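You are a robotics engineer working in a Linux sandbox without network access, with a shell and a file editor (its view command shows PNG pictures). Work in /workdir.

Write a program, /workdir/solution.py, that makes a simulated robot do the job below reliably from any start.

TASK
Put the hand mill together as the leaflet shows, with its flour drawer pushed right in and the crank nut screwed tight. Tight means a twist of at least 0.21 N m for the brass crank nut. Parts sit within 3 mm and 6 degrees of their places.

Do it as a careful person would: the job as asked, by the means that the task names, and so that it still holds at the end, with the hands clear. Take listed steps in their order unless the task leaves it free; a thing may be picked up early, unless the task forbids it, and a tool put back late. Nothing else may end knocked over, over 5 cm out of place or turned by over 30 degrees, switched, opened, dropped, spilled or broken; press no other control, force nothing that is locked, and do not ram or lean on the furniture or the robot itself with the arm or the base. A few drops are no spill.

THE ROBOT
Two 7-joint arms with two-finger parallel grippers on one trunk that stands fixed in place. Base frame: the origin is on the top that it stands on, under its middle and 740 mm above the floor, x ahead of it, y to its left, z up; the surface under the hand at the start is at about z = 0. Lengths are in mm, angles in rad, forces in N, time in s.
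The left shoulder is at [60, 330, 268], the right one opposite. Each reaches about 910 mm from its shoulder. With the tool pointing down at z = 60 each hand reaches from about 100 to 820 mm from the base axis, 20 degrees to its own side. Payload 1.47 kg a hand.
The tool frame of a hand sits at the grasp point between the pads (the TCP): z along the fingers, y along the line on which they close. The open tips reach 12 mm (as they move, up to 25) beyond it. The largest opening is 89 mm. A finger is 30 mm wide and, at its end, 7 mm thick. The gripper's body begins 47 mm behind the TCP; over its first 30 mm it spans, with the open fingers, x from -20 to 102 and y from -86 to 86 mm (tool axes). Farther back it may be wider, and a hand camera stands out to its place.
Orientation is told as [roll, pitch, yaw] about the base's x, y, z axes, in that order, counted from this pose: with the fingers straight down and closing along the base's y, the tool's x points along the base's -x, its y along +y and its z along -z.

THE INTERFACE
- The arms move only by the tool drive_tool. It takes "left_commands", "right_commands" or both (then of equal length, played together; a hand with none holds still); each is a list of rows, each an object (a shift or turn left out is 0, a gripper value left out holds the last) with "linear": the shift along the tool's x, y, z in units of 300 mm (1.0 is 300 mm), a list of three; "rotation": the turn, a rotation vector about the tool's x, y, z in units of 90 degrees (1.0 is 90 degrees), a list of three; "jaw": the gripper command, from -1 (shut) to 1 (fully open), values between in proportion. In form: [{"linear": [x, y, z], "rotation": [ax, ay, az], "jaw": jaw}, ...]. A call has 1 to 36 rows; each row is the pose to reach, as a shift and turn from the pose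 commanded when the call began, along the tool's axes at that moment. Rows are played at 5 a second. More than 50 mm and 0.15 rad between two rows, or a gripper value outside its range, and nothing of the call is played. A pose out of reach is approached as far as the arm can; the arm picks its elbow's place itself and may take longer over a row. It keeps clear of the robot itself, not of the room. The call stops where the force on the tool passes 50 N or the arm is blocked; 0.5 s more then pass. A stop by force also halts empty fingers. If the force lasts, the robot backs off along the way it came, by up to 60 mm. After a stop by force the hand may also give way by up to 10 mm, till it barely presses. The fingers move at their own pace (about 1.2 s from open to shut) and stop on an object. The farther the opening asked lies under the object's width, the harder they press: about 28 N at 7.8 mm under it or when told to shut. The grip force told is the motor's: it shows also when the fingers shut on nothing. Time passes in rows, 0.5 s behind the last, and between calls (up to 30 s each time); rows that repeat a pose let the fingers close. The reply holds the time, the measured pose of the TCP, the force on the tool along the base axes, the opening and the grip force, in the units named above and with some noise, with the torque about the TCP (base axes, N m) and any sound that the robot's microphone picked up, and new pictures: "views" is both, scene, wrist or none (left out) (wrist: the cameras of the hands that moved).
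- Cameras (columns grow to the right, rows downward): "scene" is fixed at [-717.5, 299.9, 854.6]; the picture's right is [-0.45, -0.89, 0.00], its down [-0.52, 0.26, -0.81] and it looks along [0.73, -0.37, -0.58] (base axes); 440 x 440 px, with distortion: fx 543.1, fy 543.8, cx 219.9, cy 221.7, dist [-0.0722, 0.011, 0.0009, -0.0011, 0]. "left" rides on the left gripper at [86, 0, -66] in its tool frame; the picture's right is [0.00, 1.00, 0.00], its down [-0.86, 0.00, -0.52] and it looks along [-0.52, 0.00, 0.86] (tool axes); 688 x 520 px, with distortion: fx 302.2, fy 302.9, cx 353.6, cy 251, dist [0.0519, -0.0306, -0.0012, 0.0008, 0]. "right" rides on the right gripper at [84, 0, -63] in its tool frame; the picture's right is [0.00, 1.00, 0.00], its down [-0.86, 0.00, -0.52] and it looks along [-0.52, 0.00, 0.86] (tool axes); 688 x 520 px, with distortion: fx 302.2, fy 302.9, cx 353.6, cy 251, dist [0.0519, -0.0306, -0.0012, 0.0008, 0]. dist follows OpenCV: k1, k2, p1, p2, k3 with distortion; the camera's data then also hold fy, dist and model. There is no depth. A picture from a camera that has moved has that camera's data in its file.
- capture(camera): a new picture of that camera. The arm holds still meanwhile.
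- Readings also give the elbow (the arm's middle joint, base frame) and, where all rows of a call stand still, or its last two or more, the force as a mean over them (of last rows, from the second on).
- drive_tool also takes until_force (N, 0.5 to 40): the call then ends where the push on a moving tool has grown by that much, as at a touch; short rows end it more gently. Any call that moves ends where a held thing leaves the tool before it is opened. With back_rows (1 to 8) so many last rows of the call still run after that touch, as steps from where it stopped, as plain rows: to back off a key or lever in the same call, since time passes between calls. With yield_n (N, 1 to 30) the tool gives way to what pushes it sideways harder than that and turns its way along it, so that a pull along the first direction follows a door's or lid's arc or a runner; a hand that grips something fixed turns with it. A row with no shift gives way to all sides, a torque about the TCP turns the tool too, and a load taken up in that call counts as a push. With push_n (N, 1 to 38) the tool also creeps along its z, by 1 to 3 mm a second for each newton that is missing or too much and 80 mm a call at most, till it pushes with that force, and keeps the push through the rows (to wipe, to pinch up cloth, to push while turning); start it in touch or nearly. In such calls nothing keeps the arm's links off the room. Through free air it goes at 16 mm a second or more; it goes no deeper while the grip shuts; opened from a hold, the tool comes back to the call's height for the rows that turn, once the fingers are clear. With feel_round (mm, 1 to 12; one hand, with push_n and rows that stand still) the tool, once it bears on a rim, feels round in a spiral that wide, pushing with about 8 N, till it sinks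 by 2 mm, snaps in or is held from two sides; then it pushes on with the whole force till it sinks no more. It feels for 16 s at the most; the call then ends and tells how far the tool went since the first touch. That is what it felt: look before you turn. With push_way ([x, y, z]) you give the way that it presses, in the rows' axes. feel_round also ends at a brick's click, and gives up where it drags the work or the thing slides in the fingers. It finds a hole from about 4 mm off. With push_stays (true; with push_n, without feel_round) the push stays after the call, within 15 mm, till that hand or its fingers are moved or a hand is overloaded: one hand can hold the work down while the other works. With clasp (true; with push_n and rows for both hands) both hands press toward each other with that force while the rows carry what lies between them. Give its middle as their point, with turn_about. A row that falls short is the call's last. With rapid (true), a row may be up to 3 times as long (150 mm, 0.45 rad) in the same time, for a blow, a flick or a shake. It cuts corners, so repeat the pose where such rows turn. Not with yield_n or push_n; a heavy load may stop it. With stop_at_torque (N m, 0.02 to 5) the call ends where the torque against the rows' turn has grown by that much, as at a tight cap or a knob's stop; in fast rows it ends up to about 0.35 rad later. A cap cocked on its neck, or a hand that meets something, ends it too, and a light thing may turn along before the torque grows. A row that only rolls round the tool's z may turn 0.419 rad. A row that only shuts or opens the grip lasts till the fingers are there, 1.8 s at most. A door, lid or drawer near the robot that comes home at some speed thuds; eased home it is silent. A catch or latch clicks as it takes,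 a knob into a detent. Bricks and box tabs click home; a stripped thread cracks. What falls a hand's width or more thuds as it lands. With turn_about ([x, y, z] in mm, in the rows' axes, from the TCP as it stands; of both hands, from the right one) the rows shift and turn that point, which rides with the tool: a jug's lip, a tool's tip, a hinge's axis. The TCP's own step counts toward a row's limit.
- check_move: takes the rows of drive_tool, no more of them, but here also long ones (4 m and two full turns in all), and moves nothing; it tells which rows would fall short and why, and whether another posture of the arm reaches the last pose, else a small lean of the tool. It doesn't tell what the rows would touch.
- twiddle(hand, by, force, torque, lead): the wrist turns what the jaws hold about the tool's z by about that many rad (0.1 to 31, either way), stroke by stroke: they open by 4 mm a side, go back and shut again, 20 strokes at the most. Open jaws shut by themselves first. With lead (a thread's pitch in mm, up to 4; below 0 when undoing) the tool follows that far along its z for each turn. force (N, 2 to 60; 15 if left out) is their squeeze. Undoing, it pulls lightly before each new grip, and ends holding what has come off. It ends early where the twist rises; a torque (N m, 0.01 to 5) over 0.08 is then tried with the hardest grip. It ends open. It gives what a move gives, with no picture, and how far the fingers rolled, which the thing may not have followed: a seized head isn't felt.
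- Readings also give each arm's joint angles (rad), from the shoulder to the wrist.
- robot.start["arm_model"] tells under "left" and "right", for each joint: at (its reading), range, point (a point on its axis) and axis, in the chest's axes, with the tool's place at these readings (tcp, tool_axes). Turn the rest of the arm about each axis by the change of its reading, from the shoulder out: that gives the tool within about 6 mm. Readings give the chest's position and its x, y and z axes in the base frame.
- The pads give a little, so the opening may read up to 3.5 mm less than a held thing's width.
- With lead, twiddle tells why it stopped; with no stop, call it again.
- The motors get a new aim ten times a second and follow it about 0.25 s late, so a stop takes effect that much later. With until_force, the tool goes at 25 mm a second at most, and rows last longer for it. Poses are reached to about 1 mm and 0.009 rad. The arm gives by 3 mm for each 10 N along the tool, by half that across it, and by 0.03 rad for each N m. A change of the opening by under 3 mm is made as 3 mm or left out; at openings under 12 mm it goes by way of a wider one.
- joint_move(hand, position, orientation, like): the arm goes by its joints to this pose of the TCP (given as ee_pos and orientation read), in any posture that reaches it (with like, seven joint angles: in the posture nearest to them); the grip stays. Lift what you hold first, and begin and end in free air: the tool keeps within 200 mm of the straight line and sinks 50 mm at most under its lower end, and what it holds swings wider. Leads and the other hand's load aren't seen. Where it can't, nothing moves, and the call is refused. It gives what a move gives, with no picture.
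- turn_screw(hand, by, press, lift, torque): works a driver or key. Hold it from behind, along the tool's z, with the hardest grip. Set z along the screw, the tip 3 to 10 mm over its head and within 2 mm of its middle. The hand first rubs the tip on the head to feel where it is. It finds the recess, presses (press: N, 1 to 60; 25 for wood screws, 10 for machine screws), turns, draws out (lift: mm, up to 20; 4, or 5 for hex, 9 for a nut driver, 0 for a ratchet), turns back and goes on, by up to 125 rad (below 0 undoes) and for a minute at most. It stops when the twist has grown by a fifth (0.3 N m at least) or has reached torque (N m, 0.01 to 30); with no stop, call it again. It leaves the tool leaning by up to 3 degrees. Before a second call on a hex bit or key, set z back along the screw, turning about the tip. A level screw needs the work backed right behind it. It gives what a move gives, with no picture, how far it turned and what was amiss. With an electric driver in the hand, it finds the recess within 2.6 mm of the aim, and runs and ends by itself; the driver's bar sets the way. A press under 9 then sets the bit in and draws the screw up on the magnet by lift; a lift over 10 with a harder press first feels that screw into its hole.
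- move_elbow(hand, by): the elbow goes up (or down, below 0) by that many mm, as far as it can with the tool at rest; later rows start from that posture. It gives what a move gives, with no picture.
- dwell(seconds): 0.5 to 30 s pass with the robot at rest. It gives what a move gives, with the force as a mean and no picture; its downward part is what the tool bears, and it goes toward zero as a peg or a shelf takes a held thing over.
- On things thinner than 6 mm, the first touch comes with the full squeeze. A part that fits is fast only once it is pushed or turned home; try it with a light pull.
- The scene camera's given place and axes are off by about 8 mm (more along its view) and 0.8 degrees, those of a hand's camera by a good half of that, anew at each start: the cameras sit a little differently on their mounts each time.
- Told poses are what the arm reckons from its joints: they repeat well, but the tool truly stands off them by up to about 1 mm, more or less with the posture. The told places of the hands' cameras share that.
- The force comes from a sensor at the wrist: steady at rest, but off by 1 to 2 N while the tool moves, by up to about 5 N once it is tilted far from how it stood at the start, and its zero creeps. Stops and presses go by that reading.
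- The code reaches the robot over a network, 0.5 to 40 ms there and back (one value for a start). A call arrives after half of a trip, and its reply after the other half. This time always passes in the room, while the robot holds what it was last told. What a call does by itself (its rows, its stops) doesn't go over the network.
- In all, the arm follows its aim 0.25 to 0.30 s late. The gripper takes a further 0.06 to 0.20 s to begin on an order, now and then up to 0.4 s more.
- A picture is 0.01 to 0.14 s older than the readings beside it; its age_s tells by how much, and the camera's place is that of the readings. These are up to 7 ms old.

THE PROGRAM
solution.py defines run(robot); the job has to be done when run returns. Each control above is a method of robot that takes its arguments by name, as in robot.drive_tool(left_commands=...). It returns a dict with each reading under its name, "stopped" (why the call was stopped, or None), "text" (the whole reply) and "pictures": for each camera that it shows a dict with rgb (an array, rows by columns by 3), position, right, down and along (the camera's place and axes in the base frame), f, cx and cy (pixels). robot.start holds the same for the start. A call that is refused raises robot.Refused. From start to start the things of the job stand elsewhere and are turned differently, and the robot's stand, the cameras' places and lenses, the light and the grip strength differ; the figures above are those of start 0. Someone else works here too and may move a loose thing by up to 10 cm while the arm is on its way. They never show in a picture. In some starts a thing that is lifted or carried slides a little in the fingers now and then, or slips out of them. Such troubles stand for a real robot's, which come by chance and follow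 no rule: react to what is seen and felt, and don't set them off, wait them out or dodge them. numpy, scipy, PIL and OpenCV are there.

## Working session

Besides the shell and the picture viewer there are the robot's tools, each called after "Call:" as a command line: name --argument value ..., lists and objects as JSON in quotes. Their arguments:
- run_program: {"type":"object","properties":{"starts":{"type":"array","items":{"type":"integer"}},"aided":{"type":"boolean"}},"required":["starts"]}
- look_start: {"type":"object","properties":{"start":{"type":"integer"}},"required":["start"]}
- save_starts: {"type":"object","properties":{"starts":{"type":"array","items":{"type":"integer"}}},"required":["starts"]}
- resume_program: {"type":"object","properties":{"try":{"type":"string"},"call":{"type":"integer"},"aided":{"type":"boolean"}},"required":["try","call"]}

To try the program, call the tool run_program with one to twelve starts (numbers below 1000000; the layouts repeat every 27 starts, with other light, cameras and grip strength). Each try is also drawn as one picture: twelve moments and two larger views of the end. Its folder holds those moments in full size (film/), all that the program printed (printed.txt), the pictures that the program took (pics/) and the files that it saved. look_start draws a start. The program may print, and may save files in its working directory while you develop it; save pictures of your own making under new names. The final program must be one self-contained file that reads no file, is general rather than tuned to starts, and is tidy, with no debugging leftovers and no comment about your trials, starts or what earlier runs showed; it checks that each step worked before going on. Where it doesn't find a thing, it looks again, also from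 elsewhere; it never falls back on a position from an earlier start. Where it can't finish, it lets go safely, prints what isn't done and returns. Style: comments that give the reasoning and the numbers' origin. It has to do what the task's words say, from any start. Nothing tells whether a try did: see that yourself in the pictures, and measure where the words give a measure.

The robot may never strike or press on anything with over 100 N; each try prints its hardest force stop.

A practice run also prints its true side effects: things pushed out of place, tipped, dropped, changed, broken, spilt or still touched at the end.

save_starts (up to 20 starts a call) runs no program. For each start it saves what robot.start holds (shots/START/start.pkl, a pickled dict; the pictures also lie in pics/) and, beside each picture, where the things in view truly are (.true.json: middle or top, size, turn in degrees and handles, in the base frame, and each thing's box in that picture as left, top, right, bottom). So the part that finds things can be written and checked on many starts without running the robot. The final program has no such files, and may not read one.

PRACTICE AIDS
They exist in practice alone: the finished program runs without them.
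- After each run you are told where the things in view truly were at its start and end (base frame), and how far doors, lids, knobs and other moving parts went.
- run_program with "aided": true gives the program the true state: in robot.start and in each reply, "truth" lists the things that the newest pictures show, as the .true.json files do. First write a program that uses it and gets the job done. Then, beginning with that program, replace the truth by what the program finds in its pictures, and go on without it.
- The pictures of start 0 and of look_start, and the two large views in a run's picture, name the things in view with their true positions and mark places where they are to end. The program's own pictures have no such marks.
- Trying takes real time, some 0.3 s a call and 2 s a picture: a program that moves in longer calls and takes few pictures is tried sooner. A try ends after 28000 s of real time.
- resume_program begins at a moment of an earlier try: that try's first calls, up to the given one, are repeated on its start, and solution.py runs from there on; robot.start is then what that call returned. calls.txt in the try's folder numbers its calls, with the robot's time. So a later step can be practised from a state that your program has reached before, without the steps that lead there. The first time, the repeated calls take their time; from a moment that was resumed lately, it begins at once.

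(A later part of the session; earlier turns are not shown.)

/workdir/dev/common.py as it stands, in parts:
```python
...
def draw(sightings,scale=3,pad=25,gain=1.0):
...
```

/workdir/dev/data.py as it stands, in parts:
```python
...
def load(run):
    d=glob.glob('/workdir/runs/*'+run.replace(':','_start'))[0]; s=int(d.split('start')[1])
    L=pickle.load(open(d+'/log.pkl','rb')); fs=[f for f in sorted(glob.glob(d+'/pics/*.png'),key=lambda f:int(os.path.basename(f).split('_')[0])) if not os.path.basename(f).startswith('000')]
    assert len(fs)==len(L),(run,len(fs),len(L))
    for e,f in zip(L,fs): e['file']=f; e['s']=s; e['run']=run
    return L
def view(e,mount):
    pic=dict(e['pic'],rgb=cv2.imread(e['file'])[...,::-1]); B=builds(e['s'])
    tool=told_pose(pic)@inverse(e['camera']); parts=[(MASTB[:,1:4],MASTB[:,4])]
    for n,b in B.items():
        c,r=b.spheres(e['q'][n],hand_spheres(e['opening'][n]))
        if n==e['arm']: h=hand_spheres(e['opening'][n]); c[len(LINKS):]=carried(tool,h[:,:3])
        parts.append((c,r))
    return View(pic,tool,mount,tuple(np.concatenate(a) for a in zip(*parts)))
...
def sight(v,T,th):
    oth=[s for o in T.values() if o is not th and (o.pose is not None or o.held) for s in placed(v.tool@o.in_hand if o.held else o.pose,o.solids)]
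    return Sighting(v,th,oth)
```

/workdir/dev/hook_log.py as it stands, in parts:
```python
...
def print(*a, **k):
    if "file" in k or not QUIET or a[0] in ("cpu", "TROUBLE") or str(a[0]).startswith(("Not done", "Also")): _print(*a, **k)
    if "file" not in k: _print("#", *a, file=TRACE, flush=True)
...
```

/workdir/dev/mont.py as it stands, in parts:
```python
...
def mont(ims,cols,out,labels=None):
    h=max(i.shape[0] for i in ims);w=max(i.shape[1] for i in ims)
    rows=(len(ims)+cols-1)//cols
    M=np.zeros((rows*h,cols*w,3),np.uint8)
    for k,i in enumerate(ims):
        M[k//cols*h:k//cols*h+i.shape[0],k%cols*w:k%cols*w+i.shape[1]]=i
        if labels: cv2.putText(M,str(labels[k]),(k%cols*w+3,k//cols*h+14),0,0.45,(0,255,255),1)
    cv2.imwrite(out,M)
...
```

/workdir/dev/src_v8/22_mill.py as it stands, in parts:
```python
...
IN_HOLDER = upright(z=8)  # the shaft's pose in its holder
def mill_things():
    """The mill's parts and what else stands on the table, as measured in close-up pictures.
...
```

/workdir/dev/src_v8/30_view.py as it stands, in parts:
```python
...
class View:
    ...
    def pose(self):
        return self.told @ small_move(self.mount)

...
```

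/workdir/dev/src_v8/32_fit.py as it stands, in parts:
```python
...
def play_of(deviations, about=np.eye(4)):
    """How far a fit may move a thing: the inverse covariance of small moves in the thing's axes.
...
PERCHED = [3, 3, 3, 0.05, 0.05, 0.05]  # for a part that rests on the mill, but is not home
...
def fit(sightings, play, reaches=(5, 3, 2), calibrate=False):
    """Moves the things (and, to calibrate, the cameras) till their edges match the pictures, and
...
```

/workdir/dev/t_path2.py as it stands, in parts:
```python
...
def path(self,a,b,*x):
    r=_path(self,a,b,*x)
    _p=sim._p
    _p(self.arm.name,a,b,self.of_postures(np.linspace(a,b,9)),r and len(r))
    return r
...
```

```bash
cd /workdir/dev; export OMP_NUM_THREADS=1; cat > /tmp/t.py <<'E'
import sys; sys.path.insert(0,'/workdir/dev')
from data import *
L=load('033:15'); ims=[]
es=[x for x in L if 392<=x['call']<=425]
print([(e['call'],e['where'],e['tool'][:3,3].round()) for e in es])
for e in es[:6]:
    v=view(e,e['mount']); T=mill_things(); th=T['shaft']; T['holder'].pose=e['poses']['holder']; th.pose=T['holder'].pose@IN_HOLDER
    for f in (False,True):
        th.fallen=f; s=sight(v,T,th)
        q=fit([s],{th:play_of(PERCHED)},(3,2)) if len(s.edges) else 0
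        print(e['call'],f,len(s.edges),round(q,2),end=' | ')
        if f and len(s.edges): ims.append(draw([s],300,gain=1.5,pad=40))
        th.pose=T['holder'].pose@IN_HOLDER
    print()
mont(ims,6,'v.png')
E
python3 /tmp/t.py
```

```text
[(394, 'pick', array([ 694., -387.,  192.])), (401, 'look_round', array([ 691., -387.,  202.])), (403, 'look_round', array([ 660., -400.,  335.])), (405, 'look_round', array([ 660., -401.,  334.])), (407, 'look_round', array([ 660., -401.,  334.])), (409, 'look_round', array([ 660., -400.,  334.])), (412, 'look_round', array([ 260., -360.,  236.])), (414, 'look_round', array([ 260., -360.,  237.])), (416, 'look_round', array([ 260., -360.,  236.])), (418, 'look_round', array([ 260., -360.,  236.])), (420, 'look_round', array([ 540., -159.,  334.])), (422, 'look_round', array([ 540., -160.,  334.])), (424, 'look_round', array([ 541., -160.,  333.]))]
394 False 16 1.0 | Traceback (most recent call last):
  File "/tmp/t.py", line 9, in <module>
    th.fallen=f; s=sight(v,T,th)
                   ~~~~~^^^^^^^^
  File "/workdir/dev/data.py", line 34, in sight
    return Sighting(v,th,oth)
  File "<string>", line 698, in __init__
  File "<string>", line 399, in edges_from
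ValueError: all the input array dimensions except for the concatenation axis must match exactly, but along dimension 1, the array at index 0 has size 12 and the array at index 1 has size 11
```

View /workdir/dev/v.png

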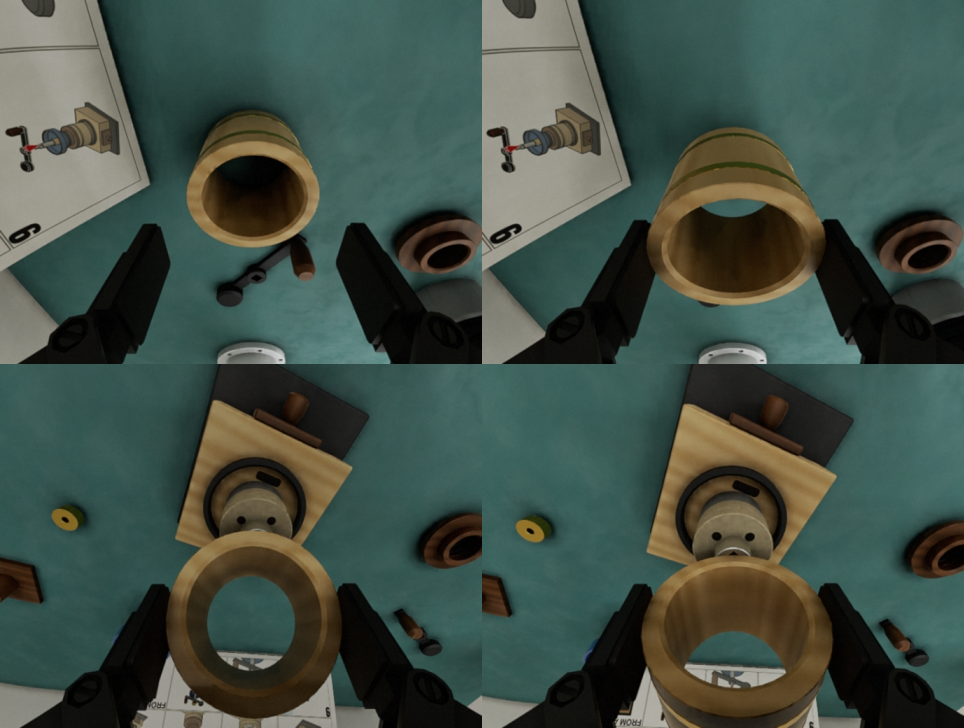

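```bash
cd /workdir; ls; ls dev dev/src; wc -l dev/src/*.py; cat dev/build.sh; cat dev/inj.sh; cat dev/tr.sh
```

```text
__pycache__
dev
pics
runs
shots
solution.py
start0
dev:
build.sh
bundle.pkl
bundle.py
col.npy
common.py
data.py
ddata.py
e1.py
e2.py
e3.py
e4.py
ed.py
evid.py
hook_aid.py
hook_body.py
hook_drop.py
hook_inject.py
hook_log.py
hook_meet.py
hook_survey.py
inj.sh
k0.py
kin0.py
lay.py
lay.txt
lay0.png
lay1.png
lg.py
mont.py
p0.txt
p1.txt
pic.py
plot.py
rect.py
scenes0.png
scenes1.png
scenes2.png
sim.py
sim2.py
sph.py
sph2.py
src
src_v1
src_v2
src_v3
src_v4
src_v5
src_v6
src_v7
src_v8
t_24.py
t_8.py
t_a.py
t_aim.py
t_b.py
t_body.py
t_cal.py
t_cam.py
t_col.py
t_col2.py
t_d.py
t_d1.py
t_d2.py
t_d3.py
t_d4.py
t_dr.py
t_f.py
t_fing.py
t_h.py
t_hunt.py
t_hunt2.py
t_hunt3.py
t_meet.py
t_nut.py
t_on.py
t_p2.py
t_p3.py
t_p4.py
t_path.py
t_path2.py
t_plan.py
t_pr.py
t_prep.py
t_s1.py
t_sh.py
t_sh2.py
t_sh3.py
t_stud.py
t_top.py
t_und.py
t_wall.py
t_x.py
t_z.py
tr.sh
tri.py
truthmap.py
v.png
v2.png
xlib.py

dev/src:
00_head.py
10_kin.py
20_parts.py
22_mill.py
30_view.py
32_fit.py
34_find.py
36_hunt.py
40_move.py
50_room.py
55_plan.py
57_right.py
60_job.py
   168 dev/src/00_head.py
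   141 dev/src/10_kin.py
   132 dev/src/20_parts.py
    97 dev/src/22_mill.py
   127 dev/src/30_view.py
   135 dev/src/32_fit.py
    98 dev/src/34_find.py
   136 dev/src/36_hunt.py
   380 dev/src/40_move.py
   320 dev/src/50_room.py
   155 dev/src/55_plan.py
   121 dev/src/57_right.py
   744 dev/src/60_job.py
  2754 total
#!/bin/bash
# build.sh [hook files...]
cd /workdir; cat dev/src/*.py > solution.py
for h in "$@"; do cat dev/hook_$h.py >> solution.py; done
python3 -m py_compile solution.py && wc -l solution.py
#!/bin/bash
cd /workdir/dev; ./build.sh log inject; sed -i "s/__PARTS__/$1/" ../solution.py; [ -n "$2" ] && sed -i 's/^SAVE_PICS = False/SAVE_PICS = True/' ../solution.py; true
#!/bin/bash
# tr.sh RUN:START [regex]  : comment lines, stops and push texts
d=$(ls -d /workdir/runs/*${1/:/_start}); grep -E "${2:-^#|stopped|TEXT|Error|Trouble}" $d/trace.txt | sed -E "s/right joints allow[^|]*//; s/left joints allow[^|]*//; s/ +/ /g; s/the commanded pose[^{]*//; s/play<straight<//; s/\{'until_force': [0-9.]+\}//" | cut -c1-${3:-210}
```

```bash
cd /workdir/dev/src; cat 00_head.py 10_kin.py 20_parts.py 22_mill.py
```

```text
"""Puts the hand mill together as its leaflet shows.

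Lengths are in mm, angles in rad, forces in N; a pose is a 4 x 4 matrix in the base frame.
"""
import copy
from collections import namedtuple
from itertools import islice, product

import cv2
import numpy as np
from scipy.linalg import block_diag
from scipy.sparse.csgraph import dijkstra
from scipy.spatial import ConvexHull
from scipy.spatial.distance import cdist
from scipy.spatial.transform import Rotation


class Trouble(Exception):
    """A step did not work out; the text says what was seen or felt."""

    def __init__(self, text, lost=None):
        """lost: a thing that may not be where it was taken to be."""
        super().__init__(text)
        self.lost = lost


# ---------------------------------------------------------------------------------------------
# Poses and solids
# ---------------------------------------------------------------------------------------------

def axis_turn(angle, i, j):
    """Rotation matrices that turn axis i toward axis j."""
    angle = np.asarray(angle, float)
    turn = np.zeros(angle.shape + (3, 3))
    turn[..., 3 - i - j, 3 - i - j] = 1
    turn[..., i, i] = turn[..., j, j] = np.cos(angle)
    turn[..., j, i] = np.sin(angle)
    turn[..., i, j] = -np.sin(angle)
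    return turn


def rot_z(angle):
    return axis_turn(angle, 0, 1)


def rot_y(angle):
    return axis_turn(angle, 2, 0)


def first(option):
    return option[0]


def wrap(angle, period=2 * np.pi):
    return (angle + period / 2) % period - period / 2


def pose_of(place=(0, 0, 0), turn=np.eye(3)):
    pose = np.eye(4)
    pose[:3, :3], pose[:3, 3] = turn, place
    return pose


def upright(x=0.0, y=0.0, z=0.0, yaw=0.0):
    return pose_of((x, y, z), rot_z(yaw))


def raised(pose, by):
    return upright(z=by) @ pose


def inverse(pose):
    return pose_of(-pose[:3, :3].T @ pose[:3, 3], pose[:3, :3].T)


def carried(pose, points):
    """Points in a pose's axes, told in the axes outside; with many poses, once for each."""
    if pose.ndim > 2:
        return points @ pose[:, :3, :3].transpose(0, 2, 1) + pose[:, None, :3, 3]
    return points @ pose[:3, :3].T + pose[:3, 3]


def small_move(six):
    """The pose made of a shift and a rotation vector."""
    return pose_of(six[:3], Rotation.from_rotvec(six[3:]).as_matrix())


def six_of(pose):
    return np.r_[pose[:3, 3], Rotation.from_matrix(pose[:3, :3]).as_rotvec()]


def yaw_of(pose):
    return np.arctan2(pose[1, 0] - pose[0, 1], pose[0, 0] + pose[1, 1])


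def tilt_of(pose):
    return np.arccos(min(1.0, abs(pose[2, 2])))


def apart(a, b):
    return np.linalg.norm(a[:3, 3] - b[:3, 3])


def is_near(a, b, distance, angle):
    return apart(a, b) < distance and np.linalg.norm(six_of(inverse(a) @ b)[3:]) < angle


# The tool's axes at orientation [0, 0, 0]: fingers down, closing along y.
DOWN = pose_of(turn=np.diag([-1.0, 1.0, -1.0]))


def block(x0, x1, y0, y1, z0, z1):
    """A solid is its pose and (half length, half width, half height, radius of its corners)."""
    return (upright((x0 + x1) / 2, (y0 + y1) / 2, (z0 + z1) / 2),
            np.array([(x1 - x0) / 2, (y1 - y0) / 2, (z1 - z0) / 2, 0.0]))


def drum(radius, z0, z1, x=0.0, y=0.0):
    return upright(x, y, (z0 + z1) / 2), np.array([0.0, 0.0, (z1 - z0) / 2, radius])


def placed(pose, solids):
    return [(pose @ own, size) for own, size in solids]


class Solids:
    """Solids stacked in arrays, for testing many points or rays at once."""

    def __init__(self, solids):
        poses = np.array([pose for pose, _ in solids])
        self.size = np.array([size for _, size in solids], np.float32)
        self.axes = poses[:, :3, :3].transpose(1, 2, 0).reshape(3, -1).astype(np.float32)
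        self.offset = np.einsum("mi,mij->jm", poses[:, :3, 3], poses[:, :3, :3]).astype(np.float32)

    def local(self, points):
        """x, y and z of each point in each solid's own axes."""
        flat = points.reshape(-1, 3).astype(np.float32) @ self.axes
        return np.moveaxis(flat.reshape(points.shape[:-1] + self.offset.shape) - self.offset, -2, 0)

    def outside_outline(self, x, y):
        u, v = np.abs(x) - self.size[:, 0], np.abs(y) - self.size[:, 1]
        return self.box_distance(u, v) - self.size[:, 3]

    @staticmethod
    def box_distance(u, v):
        a, b = np.maximum(u, 0), np.maximum(v, 0)
        return np.sqrt(a * a + b * b) + np.minimum(np.maximum(u, v), 0)

    def distance(self, points):
        x, y, z = self.local(points)
        return self.box_distance(self.outside_outline(x, y), np.abs(z) - self.size[:, 2])

    def hide(self, points, eye):
        """Which points lie behind a solid. The first 3 mm of a ray are left out, so that a
        solid does not hide its own edges; the rest has to miss each outline by 0.3 mm."""
        way = eye - points
        way /= np.linalg.norm(way, axis=1, keepdims=True)
        start = self.local(points + 3 * way)
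        step = self.local(eye)[:, None] - start
        with np.errstate(divide="ignore", invalid="ignore"):
            ends = (np.array([-1, 1])[:, None, None] * self.size[:, 2] - start[2]) / step[2]
            nearest = -(start[:2] * step[:2]).sum(0) / (step[:2] ** 2).sum(0)
        enter, leave = np.maximum(ends.min(0), 0), np.minimum(ends.max(0), 1)
        # Only the stretch of the ray near the solid needs testing.
        span = (self.size[:, :2].sum(1) + 1) / np.maximum(np.hypot(step[0], step[1]), 1)
        along = np.clip(nearest + np.linspace(-1, 1, 21)[:, None, None] * span, enter, leave)
        gap = self.outside_outline(start[0] + along * step[0], start[1] + along * step[1]).min(0)
        return ((enter < leave) & (gap < 0.3)).any(1)


# ---------------------------------------------------------------------------------------------
# The arms' build
# ---------------------------------------------------------------------------------------------
# From robot.start["arm_model"] with all joints turned to zero: the arm then points straight up,
# its joints turn about z, y, z, y, z, y, z, and the left arm is the right one's mirror image.
# Joint angles in this file count the right arm's way for both.
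UPPER_ARM = np.array([52.5, 0.0, 293.0])
FOREARM = np.array([-77.5, 0.0, 342.5])
WRIST_TO_TCP = np.array([-76.0, 0.0, 246.8])
FLANGE_TO_TOOL = np.diag([-1.0, -1.0, 1.0])
STRETCHED = np.arctan2(52.5, 293.0) + np.arctan2(77.5, 342.5)  # the elbow's angle at full reach


def beads(link, start, end, radius, count):
    """A row of spheres (link, x, y, z, radius) in a link's axes."""
    return [(link, *centre, radius) for centre in np.linspace(start, end, count)]


# The links as spheres, fitted to their outlines in pictures. The housings of elbow and wrist
# are covered on both sides. The pedestal counts as wide as its flange up to 80 mm, as in check_move.
LINKS = np.array(
    beads(0, (0, 0, -243), (0, 0, -208), 63, 2) + beads(0, (0, 0, -160), (0, 0, -85), 52, 3)
    + beads(0, (0, -10, -45), (0, -15, 0), 53, 2)
    + beads(1, (0, 72, 0), (0, 72, 135), 52, 4) + beads(1, (0, 10, 140), (0, 0, 190), 50, 2)
    + beads(2, (-52, 0, -60), (-45, -55, -45), 50, 2) + beads(2, (0, -60, 0), (0, 0, 0), 50, 2)
    + beads(3, (0, 60, 0), (-77, 60, 100), 48, 3) + beads(3, (-77, 10, 120), (-77, 0, 175), 46, 2)
    + beads(4, (0, 0, -125), (0, 0, -70), 43, 2) + beads(4, (0, -35, -10), (0, 35, -10), 45, 2)
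    + beads(5, (-35, 0, 0), (-76, 0, -5), 47, 2) + beads(5, (-76, 0, 40), (-76, 0, 80), 43, 2))

# The mast between the arms, triangulated from pictures: foot, bracket, leaning pole and head.
MAST = [drum(52, 0, 60), block(-105, 68, -32, 32, 60, 122), block(-200, -80, -65, 65, 770, 890),
        (pose_of((-88, 0, 430), rot_y(-0.253)), drum(26, -345, 345)[1])]


def finger_reach(opening):
    """How far the tips stand beyond the TCP: they swing on 55 mm links, 12 when open, 25 at most."""
    return np.sqrt(55.0 ** 2 - (opening / 2 - 8.9) ** 2) - 30.0


def hand_spheres(opening):
    """Fingers, knuckles, body, plug, cable box and camera as (x, y, z, radius) in tool axes."""
    tip, pad = finger_reach(opening), opening / 2
    half = [(x, pad + 3.5, tip - 4, 4) for x in (-11, -4, 4, 11)]
    half += [(x, pad + 6.5, tip - back, 7) for x in (-9, 0, 9) for back in (14, 27, 40)]
    half += [(0, pad + 14, tip - 58, 15), (0, pad + 30, tip - 77, 15), (0, pad / 2 + 40, -80, 14)]
    half += [(0, 12, -70, 23), (0, 34, -70, 23), (0, 24, -100, 30), (0, 18, -135, 35),
             (0, 42, -165, 14)]
    middle = [(87, 0, -71, 21), (92, 0, -88, 21), (68, 0, -103, 11), (48, 0, -119, 11),
              (-38, 0, -98, 22), (-38, 0, -114, 22)]
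    return np.array(half + [(x, -y, z, r) for x, y, z, r in half] + middle, float)


class Build:
    """One arm's kinematics."""

    def __init__(self, name, start):
        model = start["arm_model"][name]
        self.name = name
        self.shoulder = np.add(start["chest position"], model["point"][0])
        self.mirror = np.sign(model["axis"][0][2])
        self.signs = np.array([self.mirror, 1] * 3 + [self.mirror])
        self.low, self.high = np.sort(np.array(model["range"]) * self.signs[:, None], axis=1).T

    def frames(self, q):
        """Origins and axes of the seven links, the last one being the tool's."""
        axes, turn = [], np.eye(3)
        for joint in range(7):
            turn = turn @ (rot_y if joint % 2 else rot_z)(q[..., joint])
            axes.append(turn)
        axes[6] = axes[6] @ FLANGE_TO_TOOL
        shoulder = self.shoulder + 0 * q[..., :3]
        elbow = shoulder + axes[2] @ UPPER_ARM
        wrist = elbow + axes[3] @ FOREARM
        tcp = wrist + axes[5] @ WRIST_TO_TCP
        return (np.stack([shoulder, shoulder, elbow, elbow, wrist, wrist, tcp], -2),
                np.stack(axes, -3))

    def tool_at(self, q):
        origins, axes = self.frames(q)
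        return pose_of(origins[6], axes[6])

    def spheres(self, q, hand):
        """Centres and radii of the links' spheres, followed by those of the hand."""
        origins, axes = self.frames(q)
        link = np.r_[LINKS[:, 0].astype(int), np.full(len(hand), 6)]
        own = np.r_[LINKS[:, 1:4] * [1, self.mirror, 1], hand[:, :3]]
        centres = origins[..., link, :] + np.einsum("...nij,nj->...ni", axes[..., link, :, :], own)
        return centres, np.r_[LINKS[:, 4], hand[:, 3]]

    def postures(self, tool):
        """All postures that reach a pose, for a fine row of angles of the last joint.

        That angle fixes the wrist; its distance from the shoulder fixes the elbow's angle; the
        forearm has to stand square to the sixth axis (two ways); the shoulder follows (two ways).
        """
        q7 = np.linspace(self.low[6], self.high[6], 161)
        link6 = tool[:3, :3] @ FLANGE_TO_TOOL @ rot_z(-q7)
        x6, z6 = link6[..., 0], link6[..., 2]
        span = tool[:3, 3] - link6 @ WRIST_TO_TCP - self.shoulder
        upper, fore = np.linalg.norm(UPPER_ARM), np.linalg.norm(FOREARM)
        bend = ((span ** 2).sum(1) - upper ** 2 - fore ** 2) / (2 * upper * fore)
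        q4 = STRETCHED + np.arccos(np.clip(bend, -1, 1))
        span4 = rot_y(-q4) @ UPPER_ARM + FOREARM
        a, b = (span * z6).sum(1), -(span * x6).sum(1)
        lean = span4[:, 2] / np.hypot(a, b)
        found = []
        for side in (1, -1):
            q6 = wrap(np.arctan2(b, a) + side * np.arccos(np.clip(lean, -1, 1)))
            cos6, sin6 = np.cos(q6)[:, None], np.sin(q6)[:, None]
            z4, x5 = z6 * cos6 - x6 * sin6, z6 * sin6 + x6 * cos6
            x4 = (span - span4[:, 2:] * z4) / span4[:, :1]
            y4 = np.cross(z4, x4)
            q5 = np.arctan2((x5 * y4).sum(1), (x5 * x4).sum(1))
            link3 = np.stack([x4, y4, z4], -1) @ rot_y(-q4)
            for flip in (1, -1):
                q = np.stack([np.arctan2(flip * link3[:, 1, 2], flip * link3[:, 0, 2]),
                              flip * np.arccos(np.clip(link3[:, 2, 2], -1, 1)),
                              np.arctan2(flip * link3[:, 2, 1], -flip * link3[:, 2, 0]),
                              q4, q5, q6, q7], -1)
                found.append(q[(np.abs(bend) < 1) & (np.abs(lean) < 1)])
        q = np.concatenate(found)
        return q[(self.room_to_limits(q).min(1) > 0.08) & (q[:, 3] > STRETCHED + 0.12)]

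    def posture_near(self, q, tool):
        """The posture in which a short straight move from q reaches a pose; q if none does."""
        options = self.postures(tool)
        return options[cdist([q], options).argmin()] if len(options) else q

    def room_to_limits(self, q):
        return np.minimum(q - self.low, self.high - q)

    def strain(self, q):
        """How awkward postures are: joints near their ends, the elbow swung out of the upright
        plane, the wrist bent backward, or the arm near a posture where it loses a direction."""
        ends = (np.maximum(0.45 - self.room_to_limits(q), 0) ** 2).sum(-1)
        swung = 0.25 * q[..., 2] ** 2 + 0.15 * np.minimum(np.abs(q[..., 4]), 2) ** 2
        singular = (np.maximum(0.4 - np.abs(q[..., 5]), 0) ** 2
                    + np.maximum(STRETCHED + 0.5 - q[..., 3], 0) ** 2)
        return 20 * ends + swung + 15 * singular + 2.0 * (q[..., 5] < 0) + 0.02 * q[..., 6] ** 2


# ---------------------------------------------------------------------------------------------
# Describing things
# ---------------------------------------------------------------------------------------------
# An edge is a row of marks: place (3), the way out of the material (3), the way along (3),
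# side and step. side: some edges show well only where the wall at them faces away from the camera
# (FAR) or toward it (NEAR). step: 1 where the picture gets brighter going out, -1 darker, 0 either.
ANY, FAR, NEAR = 0, -1, 1
TABLE, OAK, SAND, WALNUT, STONE, IRON, BRASS, BLUE, PAPER, STEEL, HOLE = range(11)


def circle(radius, z, side=ANY, step=0, x=0.0, y=0.0):
    """A negative radius is a hole's."""
    angles = np.linspace(0, 2 * np.pi, 4 * int(3 + abs(radius) / 3), endpoint=False)
    out = rot_z(angles)[..., 0]
    return np.c_[out * abs(radius) + (x, y, z), out * np.sign(radius), rot_z(angles)[..., 1],
                 np.tile([side, step], (len(out), 1))]


def line(start, end, out, side=ANY, step=0):
    length = np.linalg.norm(np.subtract(end, start))
    count = 4 + int(length / 6)
    # The ends are left out: corners are rounded.
    places = np.linspace(start, end, 2 * count + 3)[2:-2:2]
    return np.c_[places, np.tile([*out, *np.subtract(end, start) / length, side, step], (count, 1))]


def rectangle(x0, x1, y0, y1, z, side=ANY, step=0, hole=False, sides=range(4)):
    """sides: 0 lies at y0, 1 at x1, 2 at y1, 3 at x0."""
    corners = np.array([(x0, y0, z), (x1, y0, z), (x1, y1, z), (x0, y1, z), (x0, y0, z)], float)
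    outs = np.array([(0, -1, 0), (1, 0, 0), (0, 1, 0), (-1, 0, 0)]) * (-1 if hole else 1)
    return np.concatenate([line(corners[k], corners[k + 1], outs[k], side, step) for k in sides])


def square(width, z, side=ANY, step=0):
    """A negative width is a hole's."""
    half = abs(width) / 2
    return rectangle(-half, half, -half, half, z, side, step, hole=width < 0)


def outline_of_wall(eye, r0, z0, r1, z1, x=0.0):
    """The two lines at which a cylinder's or cone's wall turns away from an eye."""
    grazing = (r0 + (r1 - r0) * (eye[2] - z0) / (z1 - z0)) / np.hypot(eye[0] - x, eye[1])
    if abs(grazing) > 0.7:
        return []
    outs = rot_z(np.arctan2(eye[1], eye[0] - x) + np.arccos(grazing) * np.array([1, -1]))[..., 0]
    return [line(r0 * out + (x, 0, z0), r1 * out + (x, 0, z1), out) for out in outs]


class Thing:
    """Something on the table: its shape, and where it is known to be."""

    def __init__(self, name, pieces, edges, symmetry=1, margin=2.0):
        """pieces: (material, solid); a HOLE is cut out of the pieces before it. edges: those that
        show from above. symmetry: how many turns about z look alike; 0 for a round thing."""
        self.name, self.pieces = name, pieces
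        self.edges = np.concatenate(edges)
        self.symmetry, self.margin = symmetry, margin
        self.height = max(pose[2, 3] + size[2] for pose, size in self.solids)
        self.middle = np.mean([bound(outline_points(self.solids), axis=0) for bound in (np.min, np.max)], axis=0)
        self.radius = np.linalg.norm(outline_points(self.solids) - self.middle, axis=1).max()
        self.pose = None  # in the base frame, while it stands
        self.in_hand = None  # in the tool's axes, while it is held
        self.fallen = False  # it may then lie any way up

    @property
    def solids(self):
        return [solid for material, solid in self.pieces if material != HOLE]

    @property
    def held(self):
        return self.in_hand is not None

    @property
    def on_table(self):
        """Whether it stands there upright."""
        return self.pose[2, 3] < 4 and self.pose[2, 2] > np.cos(0.08)

    def settle(self):
        """On the table, its height and tilt are known better than pictures tell them."""
        self.pose, self.fallen = upright(*self.pose[:2, 3], 0, yaw_of(self.pose)), False

    def edges_from(self, eye):
        """The marks to look for from a place, which is given in the thing's axes."""
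        if not self.fallen:
            return self.edges
        under, walls, *sides = UNDERSIDES[self.name]
        under = np.concatenate(under)
        return np.concatenate([self.edges[self.edges[:, 2] < eye[2]], under[under[:, 2] > eye[2]], *sides]
                              + [edge for wall in walls for edge in outline_of_wall(eye, *wall)])

    def move(self, by):
        """by: a pose in the thing's own axes."""
        if self.held:
            self.in_hand = self.in_hand @ by
        else:
            self.pose = self.pose @ by

    def take_in(self, part):
        """Makes a part, where it stands, a piece of this thing."""
        own = inverse(self.pose) @ part.pose
        edges = part.edges.copy()
        edges[:, :9] = (edges[:, :9].reshape(-1, 3) @ own[:3, :3].T).reshape(-1, 9)
        edges[:, :3] += own[:3, 3]
        self.edges = np.r_[self.edges, edges]
        self.pieces = self.pieces + [(material, *placed(own, [solid])) for material, solid in part.pieces]

    def grains(self, spacing):
        """Points that fill the thing, and the material at each."""
        corners = outline_points(self.solids)
        axes = [np.linspace(low + 0.6, high - 0.6, 2 + int((high - low - 1.2) / spacing))
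                for low, high in zip(corners.min(0), corners.max(0))]
        points = np.stack(np.meshgrid(*axes), -1).reshape(-1, 3)
        materials = np.full(len(points), HOLE)
        for material, solid in self.pieces:
            materials[Solids([solid]).distance(points)[:, 0] <= 0] = material
        return points[materials != HOLE], materials[materials != HOLE]


def open_fingers():
    """The outline that the open fingers show to their hand's camera, in tool axes."""
    edges = []
    for side in (1, -1):
        pad, back = 44.75 * side, 51.6 * side
        edges += [line((-13, pad, 11.65), (13, pad, 11.65), (0, -side, 0), step=1),
                  line((-15.2, pad, 10), (-15.2, pad, -26), (0, -side, 0), step=1),
                  line((14.5, 47 * side, 11.5), (14.5, back, 11.5), (0, 0, 1), step=1),
                  line((15.35, back, 10), (15.35, back, -3), (0, side, 0), step=1)]
    fingers = Thing("fingers", [(IRON, drum(1, 0, 1))], edges)
    fingers.in_hand = np.eye(4)
    return fingers


# The leaflet is an A3 sheet that leans at 60.6 degrees; this is the middle of its lower edge.
SHEET = pose_of((0, -96.5, 0), axis_turn(np.radians(60.6), 1, 2))


IN_HOLDER = upright(z=8)  # the shaft's pose in its holder


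def mill_things():
    """The mill's parts and what else stands on the table, as measured in close-up pictures.

    Each has its origin at its foot, on the mill's axis; the drawer's lies at the foot of its
    front's inner face. The base's and the drawer's fronts look along -y, the crank's knob along x.
    """
    return {thing.name: thing for thing in [
        Thing("base",
              [(IRON, block(-75, 75, -115, 75, 0, 14)), (OAK, block(-65, 65, -70, 65, 14, 62)),
               (IRON, drum(49, 62, 70)), (HOLE, drum(42.4, 62, 71)),
               (STEEL, block(-10, 10, -10, 10, 62, 84)), (STEEL, drum(5, 84, 98))],
              [rectangle(-74.6, 74.6, -114.6, 74.6, 13.2, FAR, 1),
               rectangle(-64.8, 64.8, -69.8, 64.8, 61, ANY, -1),
               circle(48.8, 69.4, FAR, 1), circle(48.9, 62.2, NEAR, 1), circle(-42.4, 67.4, FAR, 1)],
              margin=1.5),
        Thing("drawer",
              [(OAK, block(-28, 28, 0, 70, 0, 30)), (HOLE, block(-24, 24, 4, 66, 4, 31)),
               (WALNUT, block(-31, 31, -8, 0, 0, 39)), (WALNUT, block(-9.5, 9.5, -30, -8, 10, 29))],
              [rectangle(-27.9, 27.9, 0, 69.9, 30.2, FAR, -1, sides=(1, 2, 3)),
               rectangle(-27.5, 27.5, 0, 69.5, 0, NEAR, sides=(1, 2, 3)),
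               rectangle(-24.2, 24.2, 3.9, 66, 30.5, FAR, -1, hole=True),
               rectangle(-30.7, 30.7, -7.8, -0.1, 38.6, FAR),
               line((-31, -7.5, 0), (31, -7.5, 0), (0, -1, 0), NEAR)]
              + [line((31 * side, -7, 0), (31 * side, -7, 39), (side, 0, 0), FAR) for side in (1, -1)]),
        Thing("bed stone", [(STONE, drum(29, 0, 24)), (HOLE, block(-10, 10, -10, 10, -1, 25))],
              [circle(28.9, 23.3), circle(28.9, 0, NEAR), square(-19.9, 23.8, ANY, -1)], symmetry=4),
        Thing("runner stone", [(SAND, drum(29, 0, 24)), (STEEL, drum(12.3, 24, 40)), (HOLE, drum(7, -1, 41))],
              [circle(29, 22.9, ANY, -1), circle(28.9, 0, NEAR), circle(12.1, 39.5, ANY, -1),
               square(-14, 39.5, FAR, -1)]
              + [circle(-3.4, 23.3, ANY, -1, x, y) for x, y in ((16, 0), (0, 16), (-16, 0), (0, -16))], symmetry=4),
        Thing("casing", [(OAK, drum(42, 0, 66)), (HOLE, drum(33, -1, 67))],
              [circle(42, 65.5, ANY, -1), circle(-32.9, 63.9, FAR, -1), circle(41.7, 0, NEAR)], symmetry=0),
        Thing("cover",
              [(WALNUT, drum(31, 0, 7)), (WALNUT, drum(42, 7, 15)), (WALNUT, drum(27, 15, 27)),
               (HOLE, drum(19.6, -1, 28))],
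              [circle(41.9, 14.3, FAR), circle(41.8, 6.9, NEAR), circle(26.7, 26.1, NEAR, -1),
               circle(-19.6, 25.3, ANY, -1)], symmetry=0),
        Thing("hopper",
              [(BLUE, drum(18, 0, 14)), (BLUE, drum(24, 14, 24)), (BLUE, drum(30, 24, 31)), (BLUE, drum(37, 31, 38)),
               (BLUE, drum(43.5, 38, 60)), (HOLE, drum(40, 42, 61)),
               (BRASS, drum(11.2, 42, 60)), (HOLE, drum(7.3, -1, 61))],
              [circle(43.6, 59.7, FAR), circle(43.7, 42.5, NEAR), circle(-40.5, 59.6, ANY, -1),
               circle(11.4, 59.5, ANY, -1), circle(-9.2, 59.9, FAR, -1), circle(-7.3, 57.7, NEAR, -1)], symmetry=0),
        Thing("holder", [(WALNUT, block(-40, 40, -40, 40, 0, 8)), (WALNUT, drum(15, 8, 40)), (HOLE, drum(8, 8, 41))],
              [square(79.7, 7.1, FAR), square(80, 0.4, NEAR)], symmetry=4),
        Thing("shaft", [(STEEL, block(-5, 5, -5, 5, 0, 18)), (STEEL, drum(7.2, 18, 119)),
                        (STEEL, block(-5, 5, -5, 5, 119, 129.5)), (STEEL, drum(3.2, 129.5, 144))],
              [circle(3, 143.4)], symmetry=4),
        Thing("crank",
              [(IRON, block(-55, 76, -8, 8, 0, 5)), (IRON, drum(12.5, 0, 12)), (IRON, drum(17.5, 0, 15, x=-55)),
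               (WALNUT, drum(11, 5, 42, x=70)), (WALNUT, drum(8, 42, 46, x=70))],
              [circle(12.5, 11.1, FAR), circle(12.2, 0.2, NEAR, 1), square(-10.6, 11.8),
               circle(17.8, 13.1, FAR, 1, x=-55), circle(16, 0.2, NEAR, 1, x=-55),
               circle(11, 39.4, x=70),
               rectangle(13, 58, -8, 8, 4.8, FAR, 1, sides=(0, 2)),
               rectangle(13, 58, -8, 8, 0.5, NEAR, 1, sides=(0, 2)),
               rectangle(-36, -13, -8, 8, 4.8, FAR, 1, sides=(0, 2))]),
        Thing("nut", [(BRASS, drum(8.5, 0, 5)), (BRASS, drum(14.7, 5, 17)), (HOLE, drum(4, -1, 18))],
              [circle(14.8, 16.8, ANY, -1), circle(14.6, 4.7, NEAR), circle(-4, 16.4, ANY, -1)], symmetry=0),
        Thing("leaflet",
              [(PAPER, *placed(SHEET, [block(-210, 210, 0, 305, -7, 3)])),
               (PAPER, block(-210, 210, -96, 97, 0, 2)), (PAPER, block(-135, 135, 35, 90, 0, 220))],
              [rectangle(-210, 210, -96, 97, 2, ANY, -1, sides=(0, 1, 3)),
               line((-210, -96, 2), (-210, 53, 265), (-1, 0, 0), ANY, -1),
               line((210, -96, 2), (210, 53, 265), (1, 0, 0), ANY, -1)], margin=4),
    ]}


# For parts that have fallen: the edges that show from below, and the round walls whose outlines
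# show from the side, as (radius, height) of either end and the place of their axis.
UNDERSIDES = {
    "drawer": ([rectangle(-28, 28, 0, 70, 0, sides=(1, 2, 3)), rectangle(-30.6, 30.6, -7.6, 0, 0, sides=(0, 1, 3)),
                rectangle(-27.7, 27.7, 0, 69.7, 30.5, NEAR, sides=(1, 2, 3)), rectangle(-30.7, 30.7, -7.8, 0, 39, NEAR)], []),
    "bed stone": ([circle(29, 0), square(-23.5, 0), square(-20, 2), circle(29, 24, NEAR)], [(29, 0, 29, 24)]),
    "runner stone": ([circle(29, 0), circle(-5.4, 0.9), circle(29, 24, NEAR), circle(12.3, 40, NEAR)],
                     [(29, 0, 29, 24), (12.3, 24, 12.3, 40)]),
    "casing": ([circle(41.8, 0.4), circle(-33, 2, FAR), circle(41.5, 66, NEAR)], [(42, 0, 42, 66)]),
    "cover": ([circle(31.3, 0), circle(-19.6, 0), circle(41.7, 7, FAR), circle(41.7, 15, NEAR), circle(27, 27, NEAR)], []),
    "hopper": ([circle(18, 0), circle(-15.5, 0), circle(24.6, 14), circle(43.6, 42.5, FAR), circle(43.6, 60, NEAR)],
               [(18, 0, 18, 14), (22.3, 20, 43.6, 41.5), (43.6, 42.5, 43.6, 60)]),
    "shaft": ([square(10, 0.3, FAR), circle(2.8, 143.5, NEAR)], [(7, 18, 7, 119), (2.9, 131, 2.9, 143)],
              circle(6.8, 18), circle(6.8, 119), square(9.8, 129.4),
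              *[line((x, y, z0), (x, y, z1), (x / 7, y / 7, 0)) for x, y in product((-5, 5), repeat=2) for z0, z1 in ((0, 18), (119, 129.5))]),
    "crank": ([circle(12.5, 0, FAR), circle(12.8, 11.5, NEAR), square(-10.4, 0), circle(17.2, 0, FAR, x=-55),
               circle(17.2, 15, NEAR, x=-55), rectangle(13, 76, -8, 8, 0, FAR, sides=(0, 1, 2)),
               rectangle(13, 58, -8, 8, 5, NEAR, sides=(0, 2)), rectangle(-36, -13, -8, 8, 0, FAR, sides=(0, 2)),
               circle(9, 45, NEAR, x=70)], [(10.5, 12, 11, 39, 70)]),
    "nut": ([circle(8.8, 0), circle(-4.5, 0.5), circle(14.7, 5), circle(14.7, 17, NEAR)], [(14.7, 5, 14.7, 17)])}
```

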